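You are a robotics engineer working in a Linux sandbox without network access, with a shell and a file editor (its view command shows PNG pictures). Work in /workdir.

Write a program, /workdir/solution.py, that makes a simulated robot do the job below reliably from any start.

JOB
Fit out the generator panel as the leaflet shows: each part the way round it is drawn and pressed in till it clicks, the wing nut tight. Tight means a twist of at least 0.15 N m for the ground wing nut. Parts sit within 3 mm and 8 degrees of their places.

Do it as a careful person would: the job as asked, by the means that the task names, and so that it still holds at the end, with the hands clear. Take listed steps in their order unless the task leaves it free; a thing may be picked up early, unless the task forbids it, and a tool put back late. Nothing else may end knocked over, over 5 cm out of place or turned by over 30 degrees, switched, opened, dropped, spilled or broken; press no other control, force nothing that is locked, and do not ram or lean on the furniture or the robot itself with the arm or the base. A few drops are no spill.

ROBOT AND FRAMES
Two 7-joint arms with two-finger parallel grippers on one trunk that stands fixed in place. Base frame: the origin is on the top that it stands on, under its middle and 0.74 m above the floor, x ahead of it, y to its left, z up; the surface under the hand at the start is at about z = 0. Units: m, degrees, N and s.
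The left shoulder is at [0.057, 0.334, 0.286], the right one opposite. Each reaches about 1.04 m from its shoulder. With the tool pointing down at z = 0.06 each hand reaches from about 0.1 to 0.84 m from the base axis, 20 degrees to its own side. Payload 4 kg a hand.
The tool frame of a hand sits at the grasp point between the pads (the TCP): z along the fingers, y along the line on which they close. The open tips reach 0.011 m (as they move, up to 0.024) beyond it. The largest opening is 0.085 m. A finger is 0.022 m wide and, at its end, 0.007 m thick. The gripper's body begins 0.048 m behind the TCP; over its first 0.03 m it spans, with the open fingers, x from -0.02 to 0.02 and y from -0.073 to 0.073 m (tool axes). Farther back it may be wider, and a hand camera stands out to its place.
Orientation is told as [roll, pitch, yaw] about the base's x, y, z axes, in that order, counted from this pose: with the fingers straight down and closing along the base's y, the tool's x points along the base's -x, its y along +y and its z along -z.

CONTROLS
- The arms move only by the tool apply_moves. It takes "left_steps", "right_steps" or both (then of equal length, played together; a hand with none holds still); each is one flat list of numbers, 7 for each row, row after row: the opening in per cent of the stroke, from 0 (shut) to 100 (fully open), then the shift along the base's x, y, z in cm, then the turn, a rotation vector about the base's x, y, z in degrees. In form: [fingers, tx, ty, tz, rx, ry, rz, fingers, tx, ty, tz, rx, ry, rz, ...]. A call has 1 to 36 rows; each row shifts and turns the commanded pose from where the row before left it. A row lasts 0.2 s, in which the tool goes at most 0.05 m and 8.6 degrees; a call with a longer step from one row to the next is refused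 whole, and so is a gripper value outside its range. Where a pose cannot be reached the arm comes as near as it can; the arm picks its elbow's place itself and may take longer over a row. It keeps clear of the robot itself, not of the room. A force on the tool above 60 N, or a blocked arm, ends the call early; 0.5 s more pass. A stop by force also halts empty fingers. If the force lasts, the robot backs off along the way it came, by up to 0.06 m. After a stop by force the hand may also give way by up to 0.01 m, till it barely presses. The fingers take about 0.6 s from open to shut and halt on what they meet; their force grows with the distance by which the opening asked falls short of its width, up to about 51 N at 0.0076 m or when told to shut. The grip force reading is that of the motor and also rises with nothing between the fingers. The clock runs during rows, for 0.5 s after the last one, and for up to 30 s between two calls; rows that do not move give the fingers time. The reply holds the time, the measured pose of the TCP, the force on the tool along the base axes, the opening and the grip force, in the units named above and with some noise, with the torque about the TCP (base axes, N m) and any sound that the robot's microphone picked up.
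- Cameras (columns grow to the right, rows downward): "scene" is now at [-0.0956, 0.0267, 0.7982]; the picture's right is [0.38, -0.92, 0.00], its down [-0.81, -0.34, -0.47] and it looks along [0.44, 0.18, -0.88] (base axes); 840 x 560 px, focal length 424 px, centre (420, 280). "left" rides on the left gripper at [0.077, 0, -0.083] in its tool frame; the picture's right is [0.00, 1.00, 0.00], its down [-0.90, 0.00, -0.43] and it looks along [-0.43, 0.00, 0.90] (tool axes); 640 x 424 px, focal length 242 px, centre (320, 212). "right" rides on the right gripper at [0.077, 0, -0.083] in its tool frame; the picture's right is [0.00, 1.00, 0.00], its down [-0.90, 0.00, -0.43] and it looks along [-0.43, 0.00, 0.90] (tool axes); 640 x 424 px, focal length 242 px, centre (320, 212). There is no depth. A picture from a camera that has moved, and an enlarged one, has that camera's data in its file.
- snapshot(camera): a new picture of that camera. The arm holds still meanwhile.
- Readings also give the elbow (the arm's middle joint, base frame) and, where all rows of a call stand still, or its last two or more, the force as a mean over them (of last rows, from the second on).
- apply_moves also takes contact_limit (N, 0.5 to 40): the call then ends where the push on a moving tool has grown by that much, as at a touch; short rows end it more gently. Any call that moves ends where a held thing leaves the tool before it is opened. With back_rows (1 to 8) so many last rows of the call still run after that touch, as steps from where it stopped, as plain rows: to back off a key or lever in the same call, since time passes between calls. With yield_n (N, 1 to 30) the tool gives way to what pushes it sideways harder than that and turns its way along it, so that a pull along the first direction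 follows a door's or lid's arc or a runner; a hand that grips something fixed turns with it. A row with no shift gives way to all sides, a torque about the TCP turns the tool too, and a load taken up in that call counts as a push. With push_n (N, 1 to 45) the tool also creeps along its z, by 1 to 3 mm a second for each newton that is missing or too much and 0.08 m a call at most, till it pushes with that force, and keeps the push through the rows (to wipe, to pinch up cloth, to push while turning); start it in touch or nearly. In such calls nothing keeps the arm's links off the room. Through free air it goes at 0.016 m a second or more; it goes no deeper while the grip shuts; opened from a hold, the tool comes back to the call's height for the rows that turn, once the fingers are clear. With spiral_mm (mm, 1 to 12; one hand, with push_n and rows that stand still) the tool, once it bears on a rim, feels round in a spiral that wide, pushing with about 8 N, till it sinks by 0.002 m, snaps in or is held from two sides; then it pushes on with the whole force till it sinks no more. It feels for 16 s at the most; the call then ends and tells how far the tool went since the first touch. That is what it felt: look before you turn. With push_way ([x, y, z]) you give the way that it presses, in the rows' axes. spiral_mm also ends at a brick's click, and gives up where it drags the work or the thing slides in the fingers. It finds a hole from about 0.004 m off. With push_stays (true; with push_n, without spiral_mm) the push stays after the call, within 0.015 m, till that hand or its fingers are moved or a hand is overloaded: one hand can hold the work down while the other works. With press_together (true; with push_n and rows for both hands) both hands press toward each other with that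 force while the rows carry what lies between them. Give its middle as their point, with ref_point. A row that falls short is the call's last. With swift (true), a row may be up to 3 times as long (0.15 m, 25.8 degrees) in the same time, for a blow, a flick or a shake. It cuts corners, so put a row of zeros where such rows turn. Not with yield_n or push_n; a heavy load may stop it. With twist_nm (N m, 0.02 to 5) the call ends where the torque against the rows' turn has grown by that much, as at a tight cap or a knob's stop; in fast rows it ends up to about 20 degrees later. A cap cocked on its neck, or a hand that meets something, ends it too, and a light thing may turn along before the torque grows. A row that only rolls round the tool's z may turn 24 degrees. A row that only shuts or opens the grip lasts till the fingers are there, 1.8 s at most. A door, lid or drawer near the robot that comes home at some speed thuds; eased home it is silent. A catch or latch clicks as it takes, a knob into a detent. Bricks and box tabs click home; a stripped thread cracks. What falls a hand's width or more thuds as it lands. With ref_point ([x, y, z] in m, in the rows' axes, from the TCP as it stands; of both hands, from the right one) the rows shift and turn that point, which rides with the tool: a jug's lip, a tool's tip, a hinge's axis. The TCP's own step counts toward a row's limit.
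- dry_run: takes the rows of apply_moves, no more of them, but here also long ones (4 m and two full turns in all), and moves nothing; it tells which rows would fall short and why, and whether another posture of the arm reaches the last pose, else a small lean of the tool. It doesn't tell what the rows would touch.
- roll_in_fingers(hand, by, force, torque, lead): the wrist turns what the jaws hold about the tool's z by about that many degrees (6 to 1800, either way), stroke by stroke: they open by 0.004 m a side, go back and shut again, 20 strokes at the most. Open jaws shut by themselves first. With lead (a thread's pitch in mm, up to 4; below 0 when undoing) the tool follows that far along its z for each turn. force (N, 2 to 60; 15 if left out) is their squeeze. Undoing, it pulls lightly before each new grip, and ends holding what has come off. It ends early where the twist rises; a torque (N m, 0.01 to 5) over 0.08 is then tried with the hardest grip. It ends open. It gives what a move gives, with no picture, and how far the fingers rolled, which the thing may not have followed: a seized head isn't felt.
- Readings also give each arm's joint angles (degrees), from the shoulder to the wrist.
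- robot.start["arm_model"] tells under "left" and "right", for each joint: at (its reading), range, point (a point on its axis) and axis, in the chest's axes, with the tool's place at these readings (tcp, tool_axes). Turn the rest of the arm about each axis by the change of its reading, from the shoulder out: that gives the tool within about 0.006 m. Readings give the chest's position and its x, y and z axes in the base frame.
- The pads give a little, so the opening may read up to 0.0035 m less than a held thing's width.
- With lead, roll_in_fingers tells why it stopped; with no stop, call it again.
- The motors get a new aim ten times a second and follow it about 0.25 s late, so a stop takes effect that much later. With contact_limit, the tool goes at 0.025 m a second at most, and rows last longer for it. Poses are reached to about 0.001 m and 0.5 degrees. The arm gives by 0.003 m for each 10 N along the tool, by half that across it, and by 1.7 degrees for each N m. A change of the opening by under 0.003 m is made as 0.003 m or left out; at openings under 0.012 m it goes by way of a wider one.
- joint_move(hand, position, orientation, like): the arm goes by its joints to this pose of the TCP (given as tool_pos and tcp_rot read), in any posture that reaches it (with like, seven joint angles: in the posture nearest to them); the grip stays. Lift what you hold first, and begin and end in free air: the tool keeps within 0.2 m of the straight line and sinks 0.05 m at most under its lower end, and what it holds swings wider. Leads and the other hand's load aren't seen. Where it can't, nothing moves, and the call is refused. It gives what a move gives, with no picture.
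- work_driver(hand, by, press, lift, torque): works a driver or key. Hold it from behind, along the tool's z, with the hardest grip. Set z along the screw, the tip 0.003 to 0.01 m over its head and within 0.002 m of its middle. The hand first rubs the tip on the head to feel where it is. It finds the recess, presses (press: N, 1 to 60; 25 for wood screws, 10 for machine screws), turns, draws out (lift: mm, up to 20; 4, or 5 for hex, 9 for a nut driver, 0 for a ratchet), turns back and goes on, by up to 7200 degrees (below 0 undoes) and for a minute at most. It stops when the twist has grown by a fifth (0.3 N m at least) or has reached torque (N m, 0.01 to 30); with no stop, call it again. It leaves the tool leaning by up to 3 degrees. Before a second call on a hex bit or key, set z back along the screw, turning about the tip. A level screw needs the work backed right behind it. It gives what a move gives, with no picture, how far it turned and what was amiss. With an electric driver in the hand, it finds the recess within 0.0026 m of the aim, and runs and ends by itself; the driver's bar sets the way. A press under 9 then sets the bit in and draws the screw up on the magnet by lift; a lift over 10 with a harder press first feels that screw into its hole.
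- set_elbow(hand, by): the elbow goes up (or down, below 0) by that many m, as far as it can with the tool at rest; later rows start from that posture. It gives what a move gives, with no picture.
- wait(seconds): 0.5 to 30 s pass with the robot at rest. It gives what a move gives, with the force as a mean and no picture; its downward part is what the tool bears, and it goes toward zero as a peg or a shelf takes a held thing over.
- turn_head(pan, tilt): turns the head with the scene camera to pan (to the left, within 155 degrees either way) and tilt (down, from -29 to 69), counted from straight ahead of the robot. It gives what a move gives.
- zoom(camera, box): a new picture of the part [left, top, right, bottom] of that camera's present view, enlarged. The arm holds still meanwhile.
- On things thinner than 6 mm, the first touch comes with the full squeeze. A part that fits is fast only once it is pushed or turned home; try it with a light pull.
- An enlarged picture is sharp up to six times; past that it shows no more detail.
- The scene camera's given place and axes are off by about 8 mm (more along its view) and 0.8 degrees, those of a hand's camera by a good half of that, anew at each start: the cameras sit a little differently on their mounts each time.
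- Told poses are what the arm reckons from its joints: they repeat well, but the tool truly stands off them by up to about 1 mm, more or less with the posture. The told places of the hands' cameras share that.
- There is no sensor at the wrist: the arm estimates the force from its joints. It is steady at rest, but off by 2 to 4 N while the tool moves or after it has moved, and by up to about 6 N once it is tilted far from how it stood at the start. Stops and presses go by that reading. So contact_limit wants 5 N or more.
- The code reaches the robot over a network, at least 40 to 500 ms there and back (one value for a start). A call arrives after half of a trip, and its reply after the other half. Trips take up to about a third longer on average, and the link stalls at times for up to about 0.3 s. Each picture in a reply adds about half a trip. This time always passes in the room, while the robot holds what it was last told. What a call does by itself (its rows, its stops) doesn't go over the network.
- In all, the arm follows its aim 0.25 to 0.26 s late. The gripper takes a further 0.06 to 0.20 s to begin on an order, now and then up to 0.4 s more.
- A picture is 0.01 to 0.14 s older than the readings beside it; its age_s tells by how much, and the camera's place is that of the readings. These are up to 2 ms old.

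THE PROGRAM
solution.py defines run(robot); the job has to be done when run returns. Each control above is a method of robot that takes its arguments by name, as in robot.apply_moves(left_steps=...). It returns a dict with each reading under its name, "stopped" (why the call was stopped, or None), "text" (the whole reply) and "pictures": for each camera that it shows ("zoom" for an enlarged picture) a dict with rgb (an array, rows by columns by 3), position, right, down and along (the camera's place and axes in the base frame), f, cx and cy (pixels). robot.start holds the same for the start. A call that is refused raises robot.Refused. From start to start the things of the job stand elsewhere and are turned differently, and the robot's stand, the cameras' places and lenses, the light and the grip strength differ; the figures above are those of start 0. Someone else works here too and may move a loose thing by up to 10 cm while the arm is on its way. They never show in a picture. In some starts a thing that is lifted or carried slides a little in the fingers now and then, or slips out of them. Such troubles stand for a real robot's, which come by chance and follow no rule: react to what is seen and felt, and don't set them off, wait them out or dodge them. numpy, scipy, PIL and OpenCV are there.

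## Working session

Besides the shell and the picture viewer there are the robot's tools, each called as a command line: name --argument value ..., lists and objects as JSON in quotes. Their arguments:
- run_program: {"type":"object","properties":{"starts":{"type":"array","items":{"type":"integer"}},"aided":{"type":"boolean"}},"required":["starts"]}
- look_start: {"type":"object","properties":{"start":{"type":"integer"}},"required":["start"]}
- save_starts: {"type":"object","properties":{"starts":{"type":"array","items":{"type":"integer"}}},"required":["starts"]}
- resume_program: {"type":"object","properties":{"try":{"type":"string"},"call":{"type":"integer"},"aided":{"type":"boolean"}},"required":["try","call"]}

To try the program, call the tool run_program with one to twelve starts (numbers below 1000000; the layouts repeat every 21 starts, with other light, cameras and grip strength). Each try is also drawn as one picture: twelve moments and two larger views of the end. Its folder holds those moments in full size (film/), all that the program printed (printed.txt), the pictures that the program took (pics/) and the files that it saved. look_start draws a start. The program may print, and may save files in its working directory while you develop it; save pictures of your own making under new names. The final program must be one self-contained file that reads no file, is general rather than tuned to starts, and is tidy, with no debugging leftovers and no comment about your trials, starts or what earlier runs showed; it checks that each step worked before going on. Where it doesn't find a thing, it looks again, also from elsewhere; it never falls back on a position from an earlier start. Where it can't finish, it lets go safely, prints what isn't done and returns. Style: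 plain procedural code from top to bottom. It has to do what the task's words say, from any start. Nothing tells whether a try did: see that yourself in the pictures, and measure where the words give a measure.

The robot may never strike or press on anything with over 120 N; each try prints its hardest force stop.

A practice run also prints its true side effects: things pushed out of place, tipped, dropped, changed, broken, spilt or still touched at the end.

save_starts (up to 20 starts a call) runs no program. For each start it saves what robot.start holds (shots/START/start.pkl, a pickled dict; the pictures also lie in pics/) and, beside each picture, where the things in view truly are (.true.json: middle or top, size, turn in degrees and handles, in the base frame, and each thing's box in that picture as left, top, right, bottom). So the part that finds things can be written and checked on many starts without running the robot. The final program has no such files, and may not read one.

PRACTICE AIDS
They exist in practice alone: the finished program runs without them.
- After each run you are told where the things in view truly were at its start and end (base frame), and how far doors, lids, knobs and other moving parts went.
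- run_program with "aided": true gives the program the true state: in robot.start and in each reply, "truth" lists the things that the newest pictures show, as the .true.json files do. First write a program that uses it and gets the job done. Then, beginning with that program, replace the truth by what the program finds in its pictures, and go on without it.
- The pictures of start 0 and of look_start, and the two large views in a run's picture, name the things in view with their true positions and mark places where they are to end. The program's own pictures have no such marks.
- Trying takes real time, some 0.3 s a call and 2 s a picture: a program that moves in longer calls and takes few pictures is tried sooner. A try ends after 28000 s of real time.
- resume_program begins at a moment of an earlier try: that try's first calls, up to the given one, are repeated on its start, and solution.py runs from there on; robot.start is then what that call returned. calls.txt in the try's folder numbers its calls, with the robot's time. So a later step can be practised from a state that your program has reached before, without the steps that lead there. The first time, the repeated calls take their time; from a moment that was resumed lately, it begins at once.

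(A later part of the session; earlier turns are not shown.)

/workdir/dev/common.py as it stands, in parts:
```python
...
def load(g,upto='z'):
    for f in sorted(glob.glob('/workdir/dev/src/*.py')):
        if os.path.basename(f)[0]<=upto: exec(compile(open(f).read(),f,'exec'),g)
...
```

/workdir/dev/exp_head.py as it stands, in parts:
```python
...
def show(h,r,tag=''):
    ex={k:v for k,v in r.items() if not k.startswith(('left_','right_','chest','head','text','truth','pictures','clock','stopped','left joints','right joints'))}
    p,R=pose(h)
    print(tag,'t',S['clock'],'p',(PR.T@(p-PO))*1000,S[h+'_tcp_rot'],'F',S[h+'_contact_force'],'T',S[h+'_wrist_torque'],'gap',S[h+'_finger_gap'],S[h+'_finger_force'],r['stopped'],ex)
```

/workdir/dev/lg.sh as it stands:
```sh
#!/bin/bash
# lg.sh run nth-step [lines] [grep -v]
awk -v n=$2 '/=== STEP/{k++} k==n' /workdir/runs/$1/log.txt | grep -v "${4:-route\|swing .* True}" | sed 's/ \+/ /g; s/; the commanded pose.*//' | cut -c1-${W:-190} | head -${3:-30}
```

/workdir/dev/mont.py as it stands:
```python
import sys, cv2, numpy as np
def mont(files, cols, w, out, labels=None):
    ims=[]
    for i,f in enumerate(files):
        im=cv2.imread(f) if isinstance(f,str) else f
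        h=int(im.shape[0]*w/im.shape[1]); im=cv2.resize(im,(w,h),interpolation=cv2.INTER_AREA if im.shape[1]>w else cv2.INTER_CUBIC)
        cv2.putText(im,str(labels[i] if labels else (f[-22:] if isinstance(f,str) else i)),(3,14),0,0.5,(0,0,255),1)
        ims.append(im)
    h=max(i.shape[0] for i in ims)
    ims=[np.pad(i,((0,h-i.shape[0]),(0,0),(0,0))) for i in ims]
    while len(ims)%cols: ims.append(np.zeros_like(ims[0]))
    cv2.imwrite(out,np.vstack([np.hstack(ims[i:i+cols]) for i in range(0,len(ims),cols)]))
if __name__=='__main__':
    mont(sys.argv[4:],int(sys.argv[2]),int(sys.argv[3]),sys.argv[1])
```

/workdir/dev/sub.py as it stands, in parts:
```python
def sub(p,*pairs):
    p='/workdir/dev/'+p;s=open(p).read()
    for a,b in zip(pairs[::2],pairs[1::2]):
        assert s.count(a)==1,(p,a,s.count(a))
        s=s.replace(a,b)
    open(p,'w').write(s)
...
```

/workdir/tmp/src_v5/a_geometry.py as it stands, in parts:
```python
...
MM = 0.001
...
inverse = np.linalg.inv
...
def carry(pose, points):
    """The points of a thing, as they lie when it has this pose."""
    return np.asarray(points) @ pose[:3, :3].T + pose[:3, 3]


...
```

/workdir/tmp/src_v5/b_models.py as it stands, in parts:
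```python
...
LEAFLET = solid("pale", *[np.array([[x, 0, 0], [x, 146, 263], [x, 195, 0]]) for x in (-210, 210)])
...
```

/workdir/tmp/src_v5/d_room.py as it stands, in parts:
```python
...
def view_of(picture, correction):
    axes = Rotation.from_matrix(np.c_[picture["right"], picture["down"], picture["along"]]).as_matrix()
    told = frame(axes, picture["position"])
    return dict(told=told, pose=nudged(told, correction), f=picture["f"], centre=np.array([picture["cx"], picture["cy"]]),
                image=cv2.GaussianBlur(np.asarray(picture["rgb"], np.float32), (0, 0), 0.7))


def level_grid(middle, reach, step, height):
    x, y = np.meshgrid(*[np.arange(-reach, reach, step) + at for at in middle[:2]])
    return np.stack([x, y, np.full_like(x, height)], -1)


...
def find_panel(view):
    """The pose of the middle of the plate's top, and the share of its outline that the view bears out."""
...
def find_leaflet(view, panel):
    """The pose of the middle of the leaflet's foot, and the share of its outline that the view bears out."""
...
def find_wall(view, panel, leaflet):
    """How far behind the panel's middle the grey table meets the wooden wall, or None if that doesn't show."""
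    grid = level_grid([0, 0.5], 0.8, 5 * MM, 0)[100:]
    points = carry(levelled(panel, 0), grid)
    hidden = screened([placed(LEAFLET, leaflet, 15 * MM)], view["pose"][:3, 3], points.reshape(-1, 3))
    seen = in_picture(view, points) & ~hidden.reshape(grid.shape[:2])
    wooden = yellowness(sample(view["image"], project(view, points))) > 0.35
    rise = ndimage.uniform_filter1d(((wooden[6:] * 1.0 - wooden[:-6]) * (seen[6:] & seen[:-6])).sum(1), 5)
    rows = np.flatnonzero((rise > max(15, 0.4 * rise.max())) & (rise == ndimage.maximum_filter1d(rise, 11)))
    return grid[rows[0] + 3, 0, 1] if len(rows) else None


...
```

```bash
cd /workdir; cat dev/src/i_work.py
```

```text
# ---------------------------------------------------------------- handling a part

def held_pose(cell, part):
    return tool_of(cell, part["hand"]) @ part["in_hand"]


def grips(cell, hand, width):
    return width - 5 * MM < gap_of(cell, hand) < width + 2.5 * MM


def still_held(cell, part):
    """Whether the part is still between the fingers.  If it is not, it counts as missing from now on."""
    if part["state"] == "held":
        part["pose"] = held_pose(cell, part)
        if not grips(cell, part["hand"], part["width"]):
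            play(cell, part["hand"], still(4))
        if gap_of(cell, part["hand"]) < 3 * MM:
            forget(cell, part)
    return part["state"] == "held"


def come_down(cell, plan):
    """Lower the open fingers from above a part to the planned pose.  Tells whether they met nothing on the way."""
    hand, target = plan["hand"], plan["part"]["pose"] @ plan["grasp"]
    set_fingers(cell, hand, plan["width"] + SLACK)
    glide(cell, hand, drawn_back(target, 45 * MM, plan["slanted"]))
    return glide(cell, hand, target, 5 * MM, contact_limit=10)


def hover_of(plan):
    return drawn_back(plan["part"]["pose"] @ plan["grasp"], HOVER, plan["slanted"])


def take(plan, threaded):
    plan["part"].update(state="held", hand=plan["hand"], width=plan["width"], grasp=plan["grasp"],
                        in_hand=inverse(plan["grasp"]), threaded=threaded)


def pick_up(cell, plan):
    """Come down on a part, grip it and lift it.  Tells whether it came along."""
    hand, part, width = plan["hand"], plan["part"], plan["width"]
    if come_down(cell, plan):
        set_fingers(cell, hand, 0)
        if grips(cell, hand, width):
            take(plan, threaded=False)
        else:
            set_fingers(cell, hand, width + SLACK)
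    if part["state"] != "held":
        cell["failed"][hand].append(hover_of(plan))
    rise_to(cell, hand, hover_of(plan))
    return still_held(cell, part)


def push_along(cell, plan):
    """Come down beside a part and push it along."""
    hand, part, way = plan["hand"], plan["part"], unit(plan["push"])
    cell["failed"][hand].append(hover_of(plan))
    if come_down(cell, plan):
        start = tool_of(cell, hand)
        glide(cell, hand, shift(*plan["push"] + 8 * MM * way) @ start, 4 * MM, contact_limit=10)
        glide(cell, hand, shift(*-8 * MM * way) @ tool_of(cell, hand))
        part["pose"] = shift(*(tool_of(cell, hand) - start)[:2, 3], 0) @ part["pose"]
    lift(cell, hand, HOVER)


def bring(cell, part, stage):
    """Carry a held part to above the easiest of a stage's goals.  Returns that goal, or None."""
    hand = part["hand"]
    for _ in range(4):
        costs, joints = (values[:, 0] for values in
                         grasp_costs(cell, hand, part, stage["goals"], part["width"], part["grasp"][None], stage["turns"]))
        costs += stage["onward"] + length(joints - joints_of(cell, hand)) / 200
        goal, joints = stage["goals"][costs.argmin()], joints[costs.argmin()]
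        if np.isinf(costs.min()):
            break
        arrived = travel(cell, hand, shift(0, 0, HOVER) @ goal @ part["grasp"], joints)
        if not still_held(cell, part):
            break
        if arrived:
            return goal
    return None


def measure_in_hand(cell, part, view):
    """Note how the part sits between the fingers.  Tells whether the view shows that."""
    shape, tool = KINDS[part["name"]], tool_of(cell, part["hand"])
    fingers = finger_pieces(tool, gap_of(cell, part["hand"]), 0.5 * MM)
    pose, met = fit(shape, held_pose(cell, part), view, [1.5, 0.8, 1, 0, 1.5, 1], tool[:3, :3], fingers)
    slid, better = fit(shape, held_pose(cell, part), view, [5, 1, 5, 0, 10, 3], tool[:3, :3], fingers)
    if met < 0.68 and better > met + 0.12:
        pose, met = fit(shape, slid, view, [1.5, 0.8, 1.5, 0, 2, 1], tool[:3, :3], fingers)
    if met > 0.5:
        part.update(pose=pose, in_hand=inverse(tool) @ pose)
    return met > 0.5


def let_go(cell, part, pose, state):
    set_fingers(cell, part["hand"], part["width"] + SLACK)
    part.update(pose=pose, state=state, fallen=False)


def set_down(cell, part, stage):
    """Set a held part on the table in one of a stage's poses, if one can be reached, and see how it lies then."""
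    hand = part["hand"]
    goal = bring(cell, part, stage)
    if goal is None:
        return
    measure_in_hand(cell, part, look(cell, hand, around(middle_of(part), 0.04)))
    target = goal @ inverse(part["in_hand"])
    glide(cell, hand, shift(0, 0, 35 * MM) @ target)
    glide(cell, hand, target, 3 * MM, contact_limit=7)
    if still_held(cell, part):
        let_go(cell, part, part["pose"], "loose")
    lift(cell, hand, HOVER)
    if part["state"] == "loose":
        review(cell, hand, part)


def put_aside(cell, part, step):
    """Get a held part out of the hand and onto the table: on a clear spot if one can be reached."""
    spots = free_spots(cell, [part["hand"]], part, step)
    for rest in KINDS[part["name"]]["rests"]:
        if still_held(cell, part):
            set_down(cell, part, table_stage(spots, part["name"], rest, np.eye(4)))
    if still_held(cell, part):
        glide(cell, part["hand"], shift(0, 0, -part["pose"][2, 3]) @ tool_of(cell, part["hand"]), 5 * MM, contact_limit=7)
        let_go(cell, part, held_pose(cell, part), "loose")
        lift(cell, part["hand"], HOVER)


def on_its_stud(cell, part, step):
    off = carry(inverse(cell["panel"]), part["pose"][:3, 3]) - np.multiply(step[1], MM)
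    return part["name"] == NUT and length(off[:2]) < 7 * MM and lean_of(part["pose"][:3, 2]) < 15


def fetch(cell, step):
    """Get a part for the step into a hand that can fit it.  Returns the part, or None.

    A nut that has fallen onto its stud has only to be turned, so it counts as taken once a hand is over it."""
    name, seen, looks, setbacks = step[0], None, 0, 0
    for _ in range(30):
        if name in missing_names(cell) and (name in cell["last seen"] or not loose_parts(cell, name)):
            search(cell, [name], cell["last seen"].pop(name, None))
        plan = plan_step(cell, step)
        if plan is None:
            setbacks += 1
            if setbacks == 3:
                break
            for part in loose_parts(cell, name):
                forget(cell, part)
            continue
        hand, part = plan["hand"], plan["part"]
        hover, tool = hover_of(plan), tool_of(cell, hand)
        if part is not seen or length((hover - tool)[:3, 3]) > 0.025 or length(rotation_between(tool, hover)) > 15:
            set_fingers(cell, hand, plan["width"] + SLACK)
            if not travel(cell, hand, hover, plan["joints"]):
                continue
            if part is not seen or looks < 3:
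                seen, looks = review(cell, hand, part), looks + 1
                if seen is None:
                    cell["failed"][hand].append(hover)
                continue
        seen, looks = None, 0
        if "push" in plan:
            push_along(cell, plan)
        elif plan["stage"]["last"] and on_its_stud(cell, part, step):
            take(plan, threaded=True)
            return part
        elif pick_up(cell, plan):
            if plan["stage"]["last"]:
                return part
            set_down(cell, part, plan["stage"])
            if part["state"] == "held":
                put_aside(cell, part, step)
    return None


# ---------------------------------------------------------------- fitting a part

def press(cell, hand, force, rows, **options):
    """Push straight down with so many newtons.  Returns the tool's pose under that push."""
    play(cell, hand, still(rows), push_n=force, push_way=[0, 0, -1], **options)
    return tool_of(cell, hand)


def ease_off(cell, hand):
    """Take most of the push off the tool."""
    play(cell, hand, [0.25 * MM * max(cell["readings"][f"{hand}_contact_force"][2], 0) * np.eye(6)[2]])


def aim(cell, part, goal):
    """Measure the held part and the holes round its seat in one view.  Returns the seat as this hand sees it."""
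    hand = part["hand"]
    view = look(cell, hand, np.vstack([around(middle_of(part), 0.035), carry(goal, layer(circle(130), 0) * MM)]))
    measure_in_hand(cell, part, view)
    screens = [*screens_over_plate(cell, hand), placed(KINDS[part["name"]]["hull"], part["pose"], 1 * MM)]
    plate, met = fit(RIMS, cell["panel"], view, [1, 1, 0.3, 0, 0, 0.15], screens=screens)
    shown = RIMS["span"][outline_points(RIMS, plate, view, screens)].sum()
    return plate @ inverse(cell["panel"]) @ goal if met > 0.6 and shown > 25 * MM else goal


def set_in(cell, part, step, seat):
    """Lower the held part into its hole or over the stud, feeling for it if need be.  Tells whether it went in."""
    hand, name = part["hand"], part["name"]
    entry = KINDS[name]["depth"] or STUD_HEIGHT - step[1][2] * MM
    deep_enough = {NUT: 8.5 * MM, COLLAR: 3 * MM}.get(name, entry - 5 * MM)
    target = seat @ inverse(part["in_hand"])
    glide(cell, hand, shift(0, 0, entry + 20 * MM) @ target)
    glide(cell, hand, shift(0, 0, entry + 3 * MM) @ target, 4 * MM, contact_limit=8)
    for options in ({}, dict(spiral_mm=3)):
        if not still_held(cell, part):
            return False
        height = press(cell, hand, 8, 4 + int(entry / (3 * MM)), **options)[2, 3] - target[2, 3]
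        if deep_enough < height < entry - 3 * MM:
            height = press(cell, hand, 14, 6)[2, 3] - target[2, 3]
        ease_off(cell, hand)
        if height < deep_enough:
            return still_held(cell, part)
    return False


def has_clicked(cell):
    """Whether the part in work was heard to click home, and not to pop out again."""
    return cell["heard"].count("snap") > cell["heard"].count("pop")


def press_home(cell, hand):
    """Press down, harder each time, until a click is heard."""
    for force in (20, 32, 45):
        if not has_clicked(cell):
            press(cell, hand, force, 7)
    ease_off(cell, hand)


def press_with_fingertips(cell, part, beyond):
    """Press a part that stands in its hole on the top of its flange, either side of any knob.

    If the usual push doesn't do, the hand goes on by so much beyond it."""
    hand, shape = part["hand"], KINDS[part["name"]]
    axes = tool_of(cell, hand)[:3, :3]
    gap = max(shape["knob"] @ np.abs(part["grasp"][:2, 1]) + 2.5 * MM, part["width"] - 16 * MM)
    lowest = [-PAD_HALF_WIDTH * np.clip(axes[2, 0] / 0.1, -1, 1), 0, tip_reach(gap)]
    target = frame(axes, carry(part["pose"], shape["height"] * Z) - axes @ lowest)
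    set_fingers(cell, hand, gap)
    glide(cell, hand, shift(0, 0, 25 * MM) @ target)
    glide(cell, hand, shift(0, 0, 2 * MM) @ target, 3 * MM, contact_limit=8)
    press_home(cell, hand)
    if beyond and not has_clicked(cell):
        press(cell, hand, 45, 7)
        play(cell, hand, [*[-beyond / 4 * np.eye(6)[2]] * 4, *still(2)])
    rise_to(cell, hand, shift(0, 0, HOVER) @ target)


def sits_right(cell, part):
    """Whether the hand's camera shows the part where it was left."""
    shape, hand = KINDS[part["name"]], part["hand"]
    view = look(cell, hand, around(middle_of(part), 0.04))
    pose, met = fit(shape, part["pose"], view, [2, 2, 1, 0.5, 0.5, 2], screens=screens_over_plate(cell, hand, part))
    return met > 0.42 and length((pose - part["pose"])[:3, 3]) < 5 * MM


def twist_of(cell, hand):
    """The torque against a clockwise turn."""
    return cell["readings"][f"{hand}_wrist_torque"][2]


def comes_tight(cell, hand, unloaded):
    """Turn the nut on by small steps.  Tells whether the twist stays well over what counts as tight.

    The reading errs anew after each move, so it is taken as a mean over several steps."""
    twists = []
    while len(twists) < 4 or (len(twists) < 12 and 0.2 < np.mean(twists[-4:]) < FINGER_TIGHT):
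        play(cell, hand, [[0, 0, 0, 0, 0, -2], *still(1)])
        twists.append(twist_of(cell, hand) - unloaded)
    return np.mean(twists[-4:]) >= FINGER_TIGHT


def tighten(cell, part, seat):
    """Run the nut down the stud by half turns, with a fresh grip for each.  Tells whether it came tight."""
    hand, start = part["hand"], shift(0, 0, THREAD_PITCH / 2) @ seat @ part["grasp"]
    unloaded = []

    def turned():
        local = inverse(start) @ tool_of(cell, hand)
        return (np.degrees(np.arctan2(local[1, 0], local[0, 0])) + 60) % 360 - 60
    for _ in range(22):
        set_fingers(cell, hand, 47 * MM)
        unloaded.append(twist_of(cell, hand))
        if turned() > 10:
            play(cell, hand, [[0, 0, 0, 0, 0, turned() / 10]] * 10)
        glide(cell, hand, start)
        unloaded.append(twist_of(cell, hand))
        set_fingers(cell, hand, 0)
        if not 10 * MM < gap_of(cell, hand) < 36 * MM:
            return False
        for _ in range(5):
            rows = round((180 - turned()) / 7.5)
            if rows < 1 or not play(cell, hand, [[0, 0, -THREAD_PITCH / 48, 0, 0, -7.5]] * rows, twist_nm=0.4)["stopped"]:
                break
            if comes_tight(cell, hand, np.mean(unloaded)):
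                part["pose"] = seat @ turn(Z, -turned())
                return True
    return False


def fit_held_part(cell, part, step):
    """Take a held part to its seat and make it fast there.  Tells whether that worked."""
    hand, name = part["hand"], part["name"]
    goal = bring(cell, part, seat_stage(cell, step))
    cell["heard"] = ""
    for _ in range(3):
        if goal is None or not still_held(cell, part):
            return False
        seat = aim(cell, part, goal)
        if part["threaded"] or set_in(cell, part, step, seat):
            break
        rise_to(cell, hand, shift(0, 0, HOVER) @ goal @ part["grasp"])
    else:
        return False
    part["pose"] = seat
    clicks = KINDS[name]["depth"] > 0
    tight = name == NUT and tighten(cell, part, seat)
    if clicks:
        press_home(cell, hand)
    let_go(cell, part, part["pose"], "fitted")
    lift(cell, hand, HOVER)
    if not (tight or has_clicked(cell) or sits_right(cell, part)):
        forget(cell, part)
        return False
    for beyond in (0, 2 * MM, 3.5 * MM):
        if clicks and not has_clicked(cell):
            press_with_fingertips(cell, part, beyond)
    return tight or has_clicked(cell) or name == COLLAR


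def do_step(cell, step):
    """Fit one part, with several tries.  Tells whether it is fitted."""
    cell["failed"] = {hand: [] for hand in HANDS}
    for _ in range(6):
        part = fetch(cell, step)
        if part is None:
            return False
        if fit_held_part(cell, part, step):
            return True
        if part["state"] == "fitted":
            return False
        if part["state"] == "held":
            put_aside(cell, part, step)
    return False
```

```bash
cd /workdir; ls shots | tr '\n' ' '; cat dev/t_room.py; cat dev/t_np.py; cat dev/t_push.py; cat dev/t_plan.py; cat dev/build.py
```

```text
0 1 10 11 12 13 14 15 16 17 18 19 2 20 21 22 23 24 25 26 27 28 29 3 30 31 32 33 34 35 36 37 38 39 4 5 6 7 8 9 from common import *
import time
load(globals(),'d')
ims=[];out={}
for s in range(int(sys.argv[1]),int(sys.argv[2])):
    st=pickle.load(open(f'shots/{s}/start.pkl','rb'));tr=json.load(open(f'shots/{s}/pics/000_scene.true.json'))['things']
    t=[t for t in tr if 'leaflet' in t['name']][0]
    L=shift(t['centre'][0],t['centre'][1],0)@turn(Z,t['yaw'])
    v=view_of(st['pictures']['scene'],np.zeros(6));t0=time.time()
    P,met=find_panel(v);F,m2=find_leaflet(v,P);W=find_wall(v,P,F);out[s]=(P,W,L@shift(0,-.097,0))
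    yaw=lambda T:round(np.degrees(np.arctan2(T[1,0],T[0,0])),1)
    print(s,'met %.2f'%met,P[:2,3].round(3),yaw(P),'wall in panel',(inverse(P)@W)[1,3].round(2),yaw(inverse(P)@W),'leaf %.2f'%m2,(inverse(P)@F)[:2,3].round(3),'err',(inverse(out[s][2])@F)[:2,3].round(3),yaw(inverse(L)@F),'%.1fs'%(time.time()-t0))
    g=carry(W,level_grid([0,-.4],.95,.004,0)[::-1][90:-100]);im=(sample(st['pictures']['scene']['rgb'],project(v,g))*in_picture(v,g)[...,None])[:,:,::-1].copy()
    def px(p): q=carry(inverse(W),p);return (int((q[0]+.95)/.004),int((.55-q[1])/.004)-90)
    for t in tr: cv2.circle(im,px(t['centre']),7,(255,0,255),1)
    for p in ([.06,.33,0],[.06,-.33,0],[-.06,0,0]): cv2.circle(im,px(p),11,(0,255,0),2)
    cv2.polylines(im,[np.array([px(p) for p in carry(P,layer(oblong(.38,.16),0))])],1,(255,0,0),1)
    ims.append(im)
mont(ims,4,475,'tmp/a.png',list(out))
old=pickle.load(open('tmp/rooms.pkl','rb')) if os.path.exists('tmp/rooms.pkl') else {}
pickle.dump({**old,**out},open('tmp/rooms.pkl','wb'))
# replay planning for a step from a saved view's state
from wv import *
from t_col import cellof
import time
def state(run,n):
    v,d=getw(run,n);c=cellof(d,v);c['failed']={h:[] for h in HANDS}
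    return c,v,d
if __name__=='__main__':
  for a in sys.argv[1:]:
    run,n,k=a.split(':');cell,v,d=state(run,int(n));step=STEPS[int(k)-1]
    for part in loose_parts(cell,step[0]):
        print(a,part['name'],(middle_of(part)*1000).round(),'panel',(carry(inverse(cell['panel']),middle_of(part))*1000).round(),'lean',lean_of(part['pose'][:3,2]).round(),'floor',round(floor_height(part['name'],part['pose'])*1000,1),'up in part',part['pose'][2,:3].round(2))
        stages=[seat_stage(cell,step)];spots=free_spots(cell,HANDS,part,step)
        for rest in KINDS[part['name']]['rests']:
            stage=table_stage(spots,part['name'],rest,part['pose'])
            on=np.array([p['cost']+6 for p in errands(cell,part,table_stage(spots,part['name'],rest,np.eye(4))['goals'],stages)])
            stages.append(dict(stage,onward=on))
            gs=list(grasps_for(part['name'],[floor_under(part['name'],part['pose']),stage['floor']],[STEEPEST,STEEPEST]))
            print('  rest',lean_of(rest[:3,2]).round(),'onward',on.min().round(1),'grasps',[(round(g[0]*1000),len(g[1]),[int(np.isfinite(grasp_costs(cell,h,part,part['pose'][None],g[0],g[1])[0]).sum()) for h in HANDS]) for g in gs],'cost',errands(cell,part,part['pose'][None],stages[-1:])[0]['cost'])
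        p=plan_step(cell,step);print('  plan',p and (p['hand'],round(p['cost'],1),p.get('push')))
from t_np import *
import itertools
for a in sys.argv[1:]:
    run,n,k=a.split(':');cell,v,d=state(run,int(n));step=STEPS[int(k)-1]
    part=loose_parts(cell,step[0])[0]
    base=cell['arms']['left']['shoulder']*[1,1,0]
    P0=part['pose'].copy();m=middle_of(part)
    for closer in (0,0.003,0.006):
        part['pose']=shift(*(unit((base-m)*[1,1,0])*closer))@P0
        cs=carry(part['pose'],KINDS[part['name']]['corners'])
        t=time.time();spots=free_spots(cell,HANDS,part,step);p=plan_push(cell,part,[seat_stage(cell,step)],spots)
        print(a,closer,'least distance to the axis',round(length((cs-base)[:,:2]).min()*1000),round(p['cost'],1),p.get('hand'),p.get('push'),round(time.time()-t,1))
from fake import *
def truths(n):
    out=[]
    for m in (n%21,n%21+21):
        for f in glob.glob(f'/workdir/shots/{m}/pics/*.true.json'):
            for t in json.load(open(f))['things']:
                if t['name'] in KINDS and not any(length(np.array(t['centre'])-u['centre'])<0.02 for u in out): out.append(t)
    return out
def truepose(t):
    sh=KINDS[t['name']]
    for rest in sh['rests']:
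        if abs(lean_of(rest[:3,2])-t['tilt'])>8 or (t['tilt']>5 and abs(rest[2,0])<0.5): continue
        T=turn(Z,t['yaw']-np.degrees(np.arctan2(rest[1,0],rest[0,0])))@rest
        T[:2,3]+=np.array(t['centre'][:2])-carry(T,sh['middle'])[:2]
        return T
def truecell(n):
    f=f'/workdir/tmp/room{n}.pkl';cell=newcell(n)
    if not os.path.exists(f):
        find_work(cell);P=pickle.load(open('/workdir/tmp/panels.pkl','rb'))[n]
        L=[t for t in json.load(open(f'/workdir/shots/{n}/pics/000_scene.true.json'))['things'] if 'leaflet' in t['name']][0]
        pickle.dump(dict(panel=P,wall=cell['wall'],leaflet=shift(*L['centre'][:2],0)@turn(Z,L['yaw'])@shift(0,-0.0965,0)),open(f,'wb'))
    cell.update(pickle.load(open(f,'rb')),doubt=MM)
    cell['parts']=[dict(name=t['name'],pose=truepose(t),state='loose',floor=0.0,fallen=False) for t in truths(n)]
    return cell
def pitch_of(g): return round(lean_of(-g[:3,2]))
def dry(cell,label=''):
    t0=time.time()
    s=f'{label} park {[park(cell,h) for h in HANDS]} {[int(q[0]) for q in cell["parked"].values()]}:'
    for step in STEPS:
        if not loose_parts(cell,step[0]): s+=' -';continue
        s+=' '+step[0].split()[-2 if 'meter' in step[0] or 'outlet' in step[0] else -1][:4]+'='
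        cell["failed"] = {hand: [] for hand in HANDS}
        for k in range(9):
            plan=plan_step(cell,step)
            if plan is None:
                s+='NONE!!'
                for p in loose_parts(cell,step[0]): s+='%s%s^%d'%((carry(inverse(cell['panel']),middle_of(p))[:2]*1000).round().astype(int),(middle_of(p)[:2]*1000).round().astype(int),lean_of(p['pose'][:3,2]))
                break
            part=plan['part'];hand=plan['hand']
            cell['readings'][hand+'_finger_gap']=plan['width']+SLACK
            ok=travel(cell,hand,hover_of(plan),plan['joints'])
            s+='%s%d/%d'%(hand[0],plan['cost'],pitch_of(plan['grasp']))
            if not ok: s+='NOROUTE!!';continue
            if 'push' in plan:
                s+='PUSH%s>'%(plan['push'][:2]*1000).round().astype(int);part['pose']=shift(*plan['push'])@part['pose'];continue
            part.update(state="held", hand=hand, width=plan['width'], grasp=plan["grasp"], in_hand=inverse(plan["grasp"]))
            cell['readings'][hand+'_finger_gap']=plan['width']
            g=bring(cell,part,plan['stage']);last=plan['stage']['last']
            s+='%s%s'%('NOBRING!!' if g is None else '','' if last else '>')
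            if g is not None and not last:
                sh=KINDS[part['name']];rs=[r@turn(Z,a) for r in sh['rests'] for a in range(0,360,30 if sh['alike']==0 else 360//sh['alike']) if lean_of(r[:3,2])<100]
                u=max(rs,key=lambda r:r[2,:3]@g[2,:3])[2,:3];g=grounded(g@frame(Rotation.align_vectors([g[2,:3]],[u])[0].as_matrix()),sh['corners'])
                if sh['alike']==0 and lean_of(g[:3,2])>10: x,y,_=-Z@g[:3,:3];g=g@turn(Z,np.degrees(np.arctan2(y,x)))
            part.update(pose=plan['stage']['goals'][0] if g is None else g,state='fitted' if last else 'loose')
            if last: break
        else: s+='GAVEUP!!'
    print(s,'sim',round(cell['robot'].t),'cpu',round(time.time()-t0),flush=True)
if __name__=='__main__':
  for n in map(int,sys.argv[1:]): dry(truecell(n),n)
import sys,glob
s=''.join(open(f).read() for f in sorted(glob.glob('/workdir/dev/src/*.py')))
if 'final' not in sys.argv: s+=open('/workdir/dev/debug.py').read()
if 'drops' in sys.argv: s+=open('/workdir/dev/drops.py').read()
open('/workdir/solution.py','w').write(s);compile(s,'solution.py','exec');print(s.count('\n'),'lines')
```

save_starts --starts '[40,41,42,43,44,45,46,47,48,49,50,51,52,53,54,55,56,57,58,59]'

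```text
shots/40: start.pkl, pics/000_scene.true.json, pics/000_right.true.json, pics/000_left.true.json
shots/41: start.pkl, pics/000_scene.true.json, pics/000_right.true.json, pics/000_left.true.json
shots/42: start.pkl, pics/000_scene.true.json, pics/000_right.true.json, pics/000_left.true.json
shots/43: start.pkl, pics/000_scene.true.json, pics/000_right.true.json, pics/000_left.true.json
shots/44: start.pkl, pics/000_scene.true.json, pics/000_right.true.json, pics/000_left.true.json
shots/45: start.pkl, pics/000_scene.true.json, pics/000_right.true.json, pics/000_left.true.json
shots/46: start.pkl, pics/000_scene.true.json, pics/000_right.true.json, pics/000_left.true.json
shots/47: start.pkl, pics/000_scene.true.json, pics/000_right.true.json, pics/000_left.true.json
shots/48: start.pkl, pics/000_scene.true.json, pics/000_right.true.json, pics/000_left.true.json
shots/49: start.pkl, pics/000_scene.true.json, pics/000_right.true.json, pics/000_left.true.json
shots/50: start.pkl, pics/000_scene.true.json, pics/000_right.true.json, pics/000_left.true.json
shots/51: start.pkl, pics/000_scene.true.json, pics/000_right.true.json, pics/000_left.true.json
shots/52: start.pkl, pics/000_scene.true.json, pics/000_right.true.json, pics/000_left.true.json
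shots/53: start.pkl, pics/000_scene.true.json, pics/000_right.true.json, pics/000_left.true.json
shots/54: start.pkl, pics/000_scene.true.json, pics/000_right.true.json, pics/000_left.true.json
shots/55: start.pkl, pics/000_scene.true.json, pics/000_right.true.json, pics/000_left.true.json
shots/56: start.pkl, pics/000_scene.true.json, pics/000_right.true.json, pics/000_left.true.json
shots/57: start.pkl, pics/000_scene.true.json, pics/000_right.true.json, pics/000_left.true.json
shots/58: start.pkl, pics/000_scene.true.json, pics/000_right.true.json, pics/000_left.true.json
shots/59: start.pkl, pics/000_scene.true.json, pics/000_right.true.json, pics/000_left.true.json
```

```bash
cd /workdir/dev; cat common.py; cat fake.py | head -80; cat src/a_geometry.py | head -150
```

```text
import sys,glob,pickle,os,json
import numpy as np, cv2
np.set_printoptions(precision=4,suppress=True,linewidth=170)
def load(g,upto='z'):
    for f in sorted(glob.glob('/workdir/dev/src/*.py')):
        if os.path.basename(f)[0]<=upto: exec(compile(open(f).read(),f,'exec'),g)
def oldview(g,c,cal=np.eye(4)):
    from scipy.spatial.transform import Rotation
    R=Rotation.from_matrix(np.c_[c['right'],c['down'],c['along']]).as_matrix()
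    T=g['frame'](R,c['position'])
    return dict(told=T,pose=T@cal,f=c['f'],centre=np.array([c['cx'],c['cy']]),rgb=c['rgb'],image=cv2.GaussianBlur(c['rgb'].astype(np.float32),(0,0),0.7),hand=c.get('hand'),tag=c.get('tag'),S=c.get('S'))
def overlay(g,view,items,k=1,screens=()):
    im=np.ascontiguousarray((view['rgb'] if 'rgb' in view else view['image'].astype(np.uint8))[:,:,::-1])
    if k!=1: im=cv2.resize(im,None,fx=k,fy=k,interpolation=cv2.INTER_CUBIC)
    for shape,pose in items:
        ch=g['outline_points'](shape,pose,view,screens)
        for u in g['project'](view,g['carry'](pose,shape['points'][ch])):
            cv2.circle(im,tuple(int(a*k*16-8) for a in u),18,(255,0,255),-1,cv2.LINE_AA,4)
    return im
sys.path.insert(0,'/workdir/dev')
from mont import mont
# kinematic stand-in for quick checks of the planning code
from common import *
import time
load(globals())
class Refused(Exception): pass
class Fake:
    Refused=Refused
    def __init__(s,n):
        s.start=pickle.load(open(f'/workdir/shots/{n}/start.pkl','rb'));s.arms={h:arm_of(s.start,h) for h in HANDS};s.t=0;s.q={h:np.array(s.start[h+'_joint angles']) for h in HANDS}
    def joint_move(s,hand,position,orientation,like):
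        s.t+=np.abs(np.array(like)-s.q[hand]).max()/30+1;s.q[hand]=np.array(like)
        return {'stopped':None,hand+'_tool_pos':position,hand+'_tcp_rot':orientation,hand+'_joint angles':like,'clock':s.t}
def newcell(n): return new_cell(Fake(n))
if __name__=='__main__':
  for n in map(int,sys.argv[1:]):
    cell=newcell(n);t=time.time();print(n,find_work(cell),cell['wall'],round(time.time()-t,1))
    for hand in HANDS:
        taken=[]
        def likeness(tools): return sum(6 * np.maximum(tools[:, :3, 0] @ e[:3, 0] + 0.3, 0) ** 2 for e in taken)
        for k in range(3):
            t=time.time();r=go_and_look_at(cell,cell['panel'][:3,3],[hand],(0.26,0.32,0.42),likeness);T=tool_of(cell,hand);taken.append(T)
            print('  ',r,joints_of(cell,hand).round(),T[:3,3].round(2),np.round(cell['readings'][hand+'_tcp_rot']),round(cell['robot'].t),round(time.time()-t,1))
    print('  ',[park(cell,h) for h in HANDS],{h:q[0] for h,q in cell['parked'].items()},round(cell['robot'].t))
"""Fit out the generator panel as its leaflet shows.

The panel, the leaflet and the parts are found by laying models of their shapes over the pictures.
Each part is picked up, stood upright on the table first where need be, measured in the fingers,
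set into its place and pressed until it clicks; the wing nut is run down and tightened.

Poses are 4 x 4 matrices in the base frame, in metres.  The models are written in millimetres.
"""
import itertools

import cv2
import numpy as np
from scipy import ndimage
from scipy.optimize import least_squares
from scipy.sparse.csgraph import shortest_path
from scipy.spatial import ConvexHull
from scipy.spatial.transform import Rotation

# ---------------------------------------------------------------- geometry

MM = 0.001
X, Y, Z = np.eye(3)
inverse = np.linalg.inv


def length(v):
    return np.linalg.norm(v, axis=-1)


def unit(v):
    v = np.asarray(v, float)
    return v / np.maximum(length(v), 1e-12)[..., None]


def frame(rotation=np.eye(3), position=(0, 0, 0)):
    pose = np.eye(4)
    pose[:3, :3], pose[:3, 3] = rotation, position
    return pose


def shift(*position):
    return frame(position=position)


def turn(axis, degrees):
    return frame(Rotation.from_rotvec(unit(axis) * np.radians(degrees)).as_matrix())


def carry(pose, points):
    """The points of a thing, as they lie when it has this pose."""
    return np.asarray(points) @ pose[:3, :3].T + pose[:3, 3]


def nudged(pose, step):
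    """The pose after a shift (step[:3]) and a turn (step[3:], radians) along its own axes."""
    return pose @ frame(Rotation.from_rotvec(step[3:]).as_matrix(), step[:3])


def rotation_between(first, second):
    """The rotation vector, in degrees about the base's axes, that takes one pose to the other."""
    return Rotation.from_matrix(second[:3, :3] @ first[:3, :3].T).as_rotvec(degrees=True)


def lean_of(axis):
    """Degrees between an axis and straight up."""
    return np.degrees(np.arccos(np.clip(axis[..., 2], -1, 1)))


# ---------------------------------------------------------------- shapes

def oblong(width, depth, x=0, y=0):
    return np.array([[1, 1], [-1, 1], [-1, -1], [1, -1]]) * [width / 2, depth / 2] + [x, y]


def circle(diameter, x=0, y=0, corners=32):
    angles = (np.arange(corners) + 0.5) * 2 * np.pi / corners
    return np.c_[np.cos(angles), np.sin(angles)] * diameter / 2 + [x, y]


def layer(outline, z):
    return np.c_[outline, np.broadcast_to(z, len(outline))]


def solid(colour, *layers):
    """A convex piece: its corners, its face planes, and its edges with the normals beside them."""
    corners = np.vstack(layers) * MM
    hull = ConvexHull(corners)
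    edges = []
    for face, plane, beside in zip(hull.simplices, hull.equations, hull.neighbors):
        for k, other in enumerate(hull.equations[beside]):
            if plane[:3] @ other[:3] < 0.99999 and tuple(plane) < tuple(other):
                edges.append([*corners[np.delete(face, k)], plane[:3], other[:3], plane[:3] + other[:3]])
    return dict(colour=colour, corners=corners, edges=edges, planes=np.unique(hull.equations.round(6), axis=0))


def block(colour, width, depth, low, high, bevel):
    return solid(colour, *[layer(oblong(width - 2 * bevel, depth - 2 * bevel), z) for z in (low, high)],
                 *[layer(outline, z) for z in (low + bevel, high - bevel)
                   for outline in (oblong(width, depth - 2 * bevel), oblong(width - 2 * bevel, depth))])


def drum(colour, diameter, low, high, bevel, x=0, y=0):
    return solid(colour, *[layer(circle(diameter - 2 * bevel, x, y), z) for z in (low, high)],
                 *[layer(circle(diameter, x, y), z) for z in (low + bevel, high - bevel)])


def mark(colour, outline, z):
    """Something flat that is printed on a top face, or the mouth of a bore."""
    corners = layer(outline, z + 0.1) * MM
    return dict(colour=colour, corners=corners, planes=None,
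                edges=[[a, b, Z, -Z, np.cross(b - a, Z)] for a, b in zip(corners, np.roll(corners, -1, axis=0))])


def wrapping(corners):
    """A convex piece with few faces that encloses these points."""
    ways = [way for way in itertools.product((-1, 0, 1), repeat=3) if way[2]]
    ways = unit(np.vstack([ways, carry(turn(Z, 11.25), layer(circle(2, corners=16), 0))]))
    return dict(corners=corners, planes=np.c_[ways, -(corners @ ways.T).max(0)])


def placed(piece, pose=np.eye(4), margin=0.0):
    """A convex piece as it stands in the room, grown by the margin."""
    corners = carry(pose, piece["corners"])
    middle = (corners.min(0) + corners.max(0)) / 2
    return dict(planes=piece["planes"] @ inverse(pose) - [0, 0, 0, margin], middle=middle,
                radius=1.2 * length(corners - middle).max() + 2 * margin)


def model(pieces, spacing=1.2 * MM):
    """Gather pieces, and set points along all their edges for the pictures to be searched at."""
    rows = []
    for index, piece in enumerate(pieces):
        darker = (piece["colour"] == "dark") - (piece["colour"] == "pale")
        for a, b, first, second, outward in piece["edges"]:
            count = max(1, int(length(b - a) / spacing))
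            rows += [[*(a + (b - a) * (k + 0.5) / count), *unit(b - a), *first, *second, *unit(outward),
                      length(b - a) / count, darker, index] for k in range(count)]
    rows = np.array(rows)
    corners = np.vstack([piece["corners"] for piece in pieces])
    return dict(pieces=pieces, points=rows[:, 0:3], along=rows[:, 3:6], first=rows[:, 6:9], second=rows[:, 9:12],
                outward=rows[:, 12:15], span=rows[:, 15], darker=rows[:, 16], owner=rows[:, 17].astype(int),
                corners=corners, middle=(corners.min(0) + corners.max(0)) / 2, half=np.ptp(corners, axis=0) / 2)
```

```bash
cd /workdir/dev; cat > t_wall.py <<'EOF'
from common import *
import time
load(globals(),'d')
f='/workdir/tmp/pl.pkl'
cache=pickle.load(open(f,'rb')) if os.path.exists(f) else {}
res={}
for s in range(int(sys.argv[1]),int(sys.argv[2])):
    if not os.path.exists(f'/workdir/shots/{s}'): continue
    st=pickle.load(open(f'/workdir/shots/{s}/start.pkl','rb'))
    v=view_of(st['pictures']['scene'],np.zeros(6))
    if s not in cache:
        P,met=find_panel(v);F,m2=find_leaflet(v,P);cache[s]=(P,met,F,m2);pickle.dump(cache,open(f,'wb'))
    P,met,F,m2=cache[s]
    W=find_wall(v,P,F)
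    back=carry(inverse(P)@F,LEAFLET['corners'])[:,1].max()
    sh=carry(inverse(P),[[.057,.334,0],[.057,-.334,0],[-.1,0,0]])[:,1]
    res.setdefault(s%21,[]).append('%d: %s (met %.2f %.2f back %.2f sh %.2f)'%(s,'None' if W is None else '%.3f'%W,met,m2,back,sh.max()))
for k in sorted(res): print(k,' | '.join(res[k]))
EOF
time python3 t_wall.py 0 60
```

```text
0 0: 0.480 (met 0.79 0.65 back 0.47 sh -0.23) | 21: 0.475 (met 0.85 0.80 back 0.44 sh -0.23) | 42: 0.475 (met 0.85 0.82 back 0.44 sh -0.25)
1 1: 0.465 (met 0.80 0.87 back 0.41 sh 0.33) | 22: 0.455 (met 0.83 0.86 back 0.40 sh 0.35) | 43: 0.465 (met 0.81 0.82 back 0.40 sh 0.34)
2 2: 0.470 (met 0.81 0.73 back 0.40 sh 0.33) | 23: 0.475 (met 0.75 0.62 back 0.40 sh 0.34) | 44: 0.455 (met 0.81 0.69 back 0.40 sh 0.34)
3 3: 0.455 (met 0.81 0.87 back 0.43 sh -0.23) | 24: 0.465 (met 0.83 0.88 back 0.43 sh -0.23) | 45: 0.465 (met 0.82 0.92 back 0.43 sh -0.23)
4 4: 0.460 (met 0.82 0.89 back 0.43 sh 0.35) | 25: 0.460 (met 0.83 0.83 back 0.43 sh 0.34) | 46: 0.465 (met 0.82 0.76 back 0.43 sh 0.33)
5 5: 0.460 (met 0.81 0.86 back 0.42 sh 0.18) | 26: 0.470 (met 0.84 0.82 back 0.42 sh 0.19) | 47: 0.455 (met 0.81 0.87 back 0.42 sh 0.19)
6 6: 0.475 (met 0.77 0.87 back 0.45 sh 0.17) | 27: 0.465 (met 0.81 0.98 back 0.45 sh 0.18) | 48: 0.465 (met 0.79 0.85 back 0.45 sh 0.18)
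7 7: 0.465 (met 0.83 0.86 back 0.44 sh -0.23) | 28: 0.485 (met 0.78 0.60 back 0.44 sh -0.25) | 49: 0.455 (met 0.83 0.90 back 0.44 sh -0.24)
8 8: 0.480 (met 0.83 0.68 back 0.46 sh -0.25) | 29: 0.460 (met 0.86 0.78 back 0.44 sh -0.22) | 50: 0.465 (met 0.78 0.92 back 0.44 sh -0.23)
9 9: 0.455 (met 0.80 0.95 back 0.39 sh 0.34) | 30: 0.470 (met 0.78 0.94 back 0.40 sh 0.32) | 51: 0.465 (met 0.82 0.96 back 0.39 sh 0.34)
10 10: 0.465 (met 0.82 0.83 back 0.45 sh -0.23) | 31: 0.475 (met 0.82 0.75 back 0.45 sh -0.23) | 52: 0.445 (met 0.86 0.81 back 0.45 sh -0.23)
11 11: 0.475 (met 0.80 0.87 back 0.42 sh -0.19) | 32: 0.455 (met 0.77 0.84 back 0.43 sh -0.19) | 53: 0.465 (met 0.86 0.96 back 0.42 sh -0.20)
12 12: 0.460 (met 0.85 0.88 back 0.43 sh -0.22) | 33: 0.460 (met 0.86 0.91 back 0.43 sh -0.23) | 54: 0.465 (met 0.83 0.85 back 0.43 sh -0.23)
13 13: 0.460 (met 0.82 0.87 back 0.45 sh -0.23) | 34: 0.460 (met 0.85 0.79 back 0.45 sh -0.24) | 55: 0.485 (met 0.81 0.76 back 0.48 sh -0.24)
14 14: 0.460 (met 0.80 0.75 back 0.41 sh -0.24) | 35: 0.435 (met 0.85 0.67 back 0.41 sh -0.22) | 56: 0.480 (met 0.81 0.88 back 0.41 sh -0.24)
15 15: 0.465 (met 0.81 0.82 back 0.41 sh -0.23) | 36: 0.475 (met 0.87 0.84 back 0.41 sh -0.24) | 57: 0.490 (met 0.76 0.65 back 0.42 sh -0.24)
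16 16: 0.460 (met 0.80 0.86 back 0.41 sh 0.18) | 37: 0.455 (met 0.85 0.88 back 0.41 sh 0.20) | 58: 0.455 (met 0.81 0.90 back 0.41 sh 0.19)
17 17: 0.450 (met 0.81 0.85 back 0.45 sh 0.35) | 38: 0.465 (met 0.85 0.81 back 0.45 sh 0.34) | 59: 0.465 (met 0.83 0.88 back 0.45 sh 0.34)
18 18: 0.480 (met 0.82 0.73 back 0.47 sh -0.23) | 39: 0.470 (met 0.88 0.82 back 0.45 sh -0.23)
19 19: 0.470 (met 0.79 0.80 back 0.38 sh 0.34) | 40: 0.255 (met 0.76 0.93 back 0.37 sh 0.34)
20 20: 0.465 (met 0.84 0.89 back 0.41 sh 0.33) | 41: 0.465 (met 0.82 0.95 back 0.41 sh 0.34)
real	1m34.570s
user	2m0.687s
sys	0m2.528s
```

View /workdir/shots/40/pics/000_scene.png

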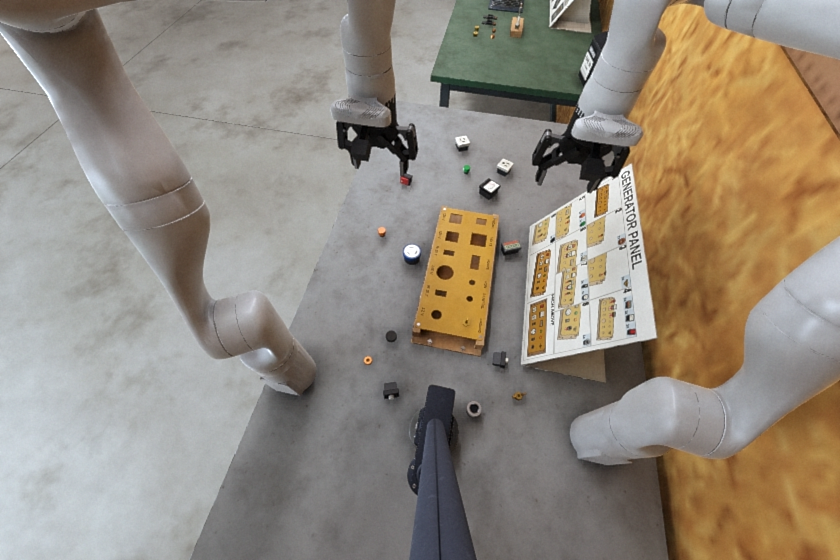

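```bash
cd /workdir/dev; cat sub.py; python3 - <<'EOF'
from sub import *
sub('src/d_room.py','''    """How far behind the panel's middle the grey table meets the wooden wall, or None if that doesn't show."""
    grid = level_grid([0, 0.5], 0.8, 5 * MM, 0)[100:]
''','''    """How far behind the panel's middle the grey table meets the wooden wall, or None if that doesn't show.

    The leaflet stands in front of it."""
    leaflet_back = carry(inverse(panel) @ leaflet, LEAFLET["corners"])[:, 1].max()
    grid = level_grid([0, leaflet_back], 0.8, 5 * MM, 0)[146:220]
''')
EOF
python3 t_wall.py 0 60 | sed 's/(met[^)]*)//g'; W=200 ./lg.sh 024_start36 10 120
```

```text
def sub(p,*pairs):
    p='/workdir/dev/'+p;s=open(p).read()
    for a,b in zip(pairs[::2],pairs[1::2]):
        assert s.count(a)==1,(p,a,s.count(a))
        s=s.replace(a,b)
    open(p,'w').write(s)
def swap(p,first,after,new):
    p='/workdir/dev/'+p;s=open(p).read()
    a=s.index(first);b=s.index(after,a+1) if after else len(s)
    open(p,'w').write(s[:a]+new+s[b:])
0 0: 0.483  | 21: 0.471  | 42: 0.478 
1 1: 0.465  | 22: 0.455  | 43: 0.464 
2 2: 0.466  | 23: 0.479  | 44: 0.457 
3 3: 0.455  | 24: 0.464  | 45: 0.466 
4 4: 0.463  | 25: 0.462  | 46: 0.463 
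5 5: 0.459  | 26: 0.470  | 47: 0.459 
6 6: 0.478  | 27: 0.466  | 48: 0.467 
7 7: 0.466  | 28: 0.484  | 49: 0.451 
8 8: 0.479  | 29: 0.461  | 50: 0.466 
9 9: 0.452  | 30: 0.470  | 51: 0.464 
10 10: 0.464  | 31: 0.471  | 52: 0.449 
11 11: 0.474  | 32: 0.453  | 53: 0.465 
12 12: 0.456  | 33: 0.463  | 54: 0.462 
13 13: 0.462  | 34: 0.461  | 55: 0.486 
14 14: 0.460  | 35: 0.436  | 56: 0.478 
15 15: 0.465  | 36: 0.476  | 57: 0.490 
16 16: 0.464  | 37: 0.459  | 58: 0.458 
17 17: 0.454  | 38: 0.464  | 59: 0.464 
18 18: 0.479  | 39: 0.469 
19 19: 0.471  | 40: 0.464 
20 20: 0.466  | 41: 0.466 
[ 751.4] === STEP ('reset breaker', (-35, -36, 0)) call 343
[ 751.4] plan right cost 10.7 direct True pitch 24
[ 768.2] recognise w065 [105. -80. 11.] reset breaker at [104.1 -79.3 10.5] yaw -5.6 lean 80 | true reset breaker d [-0.9 -1.3 -0.5] yaw 174.0 tilt 79 met 0.76
[ 768.2] plan right cost 9.4 direct True pitch 24
[ 778.9] pick_up True F [ 0.5 -0.2 -2.7] gap 34.0 width 34.0
[ 795.2] in hand w066 True [ 0.9 -0.6 0. ] [ 0.2 -0.5 -0.4] reset breaker at [259.2 335.1 111.3] yaw 89.7 lean 0 | true reset breaker d [ 0.2 1.1 -0.7] yaw -90.0 tilt 1
[ 795.2] aim [ 0.9 -0.3 0.1] [ 0. -0. -0.]
[ 802.1] press 8 {} z 75.1 [259.2 324.9] F [1.1 0.2 1.2] gap 34.0 
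[ 803.2] set_in True [ 0.2 -0.5 6. ] [-0.1 0.1 0.1]
[ 805.5] press 20 {} z 69.7 [259.3 325.5] F [-1.5 -7.2 19.3] gap 34.0 
[ 807.8] ! apply_moves None snap
[ 807.8] press 32 {} z 68.8 [258.8 325.3] F [ -2.7 -16. 31. ] gap 34.0 snap
[ 812.6] STEP DONE reset breaker
```

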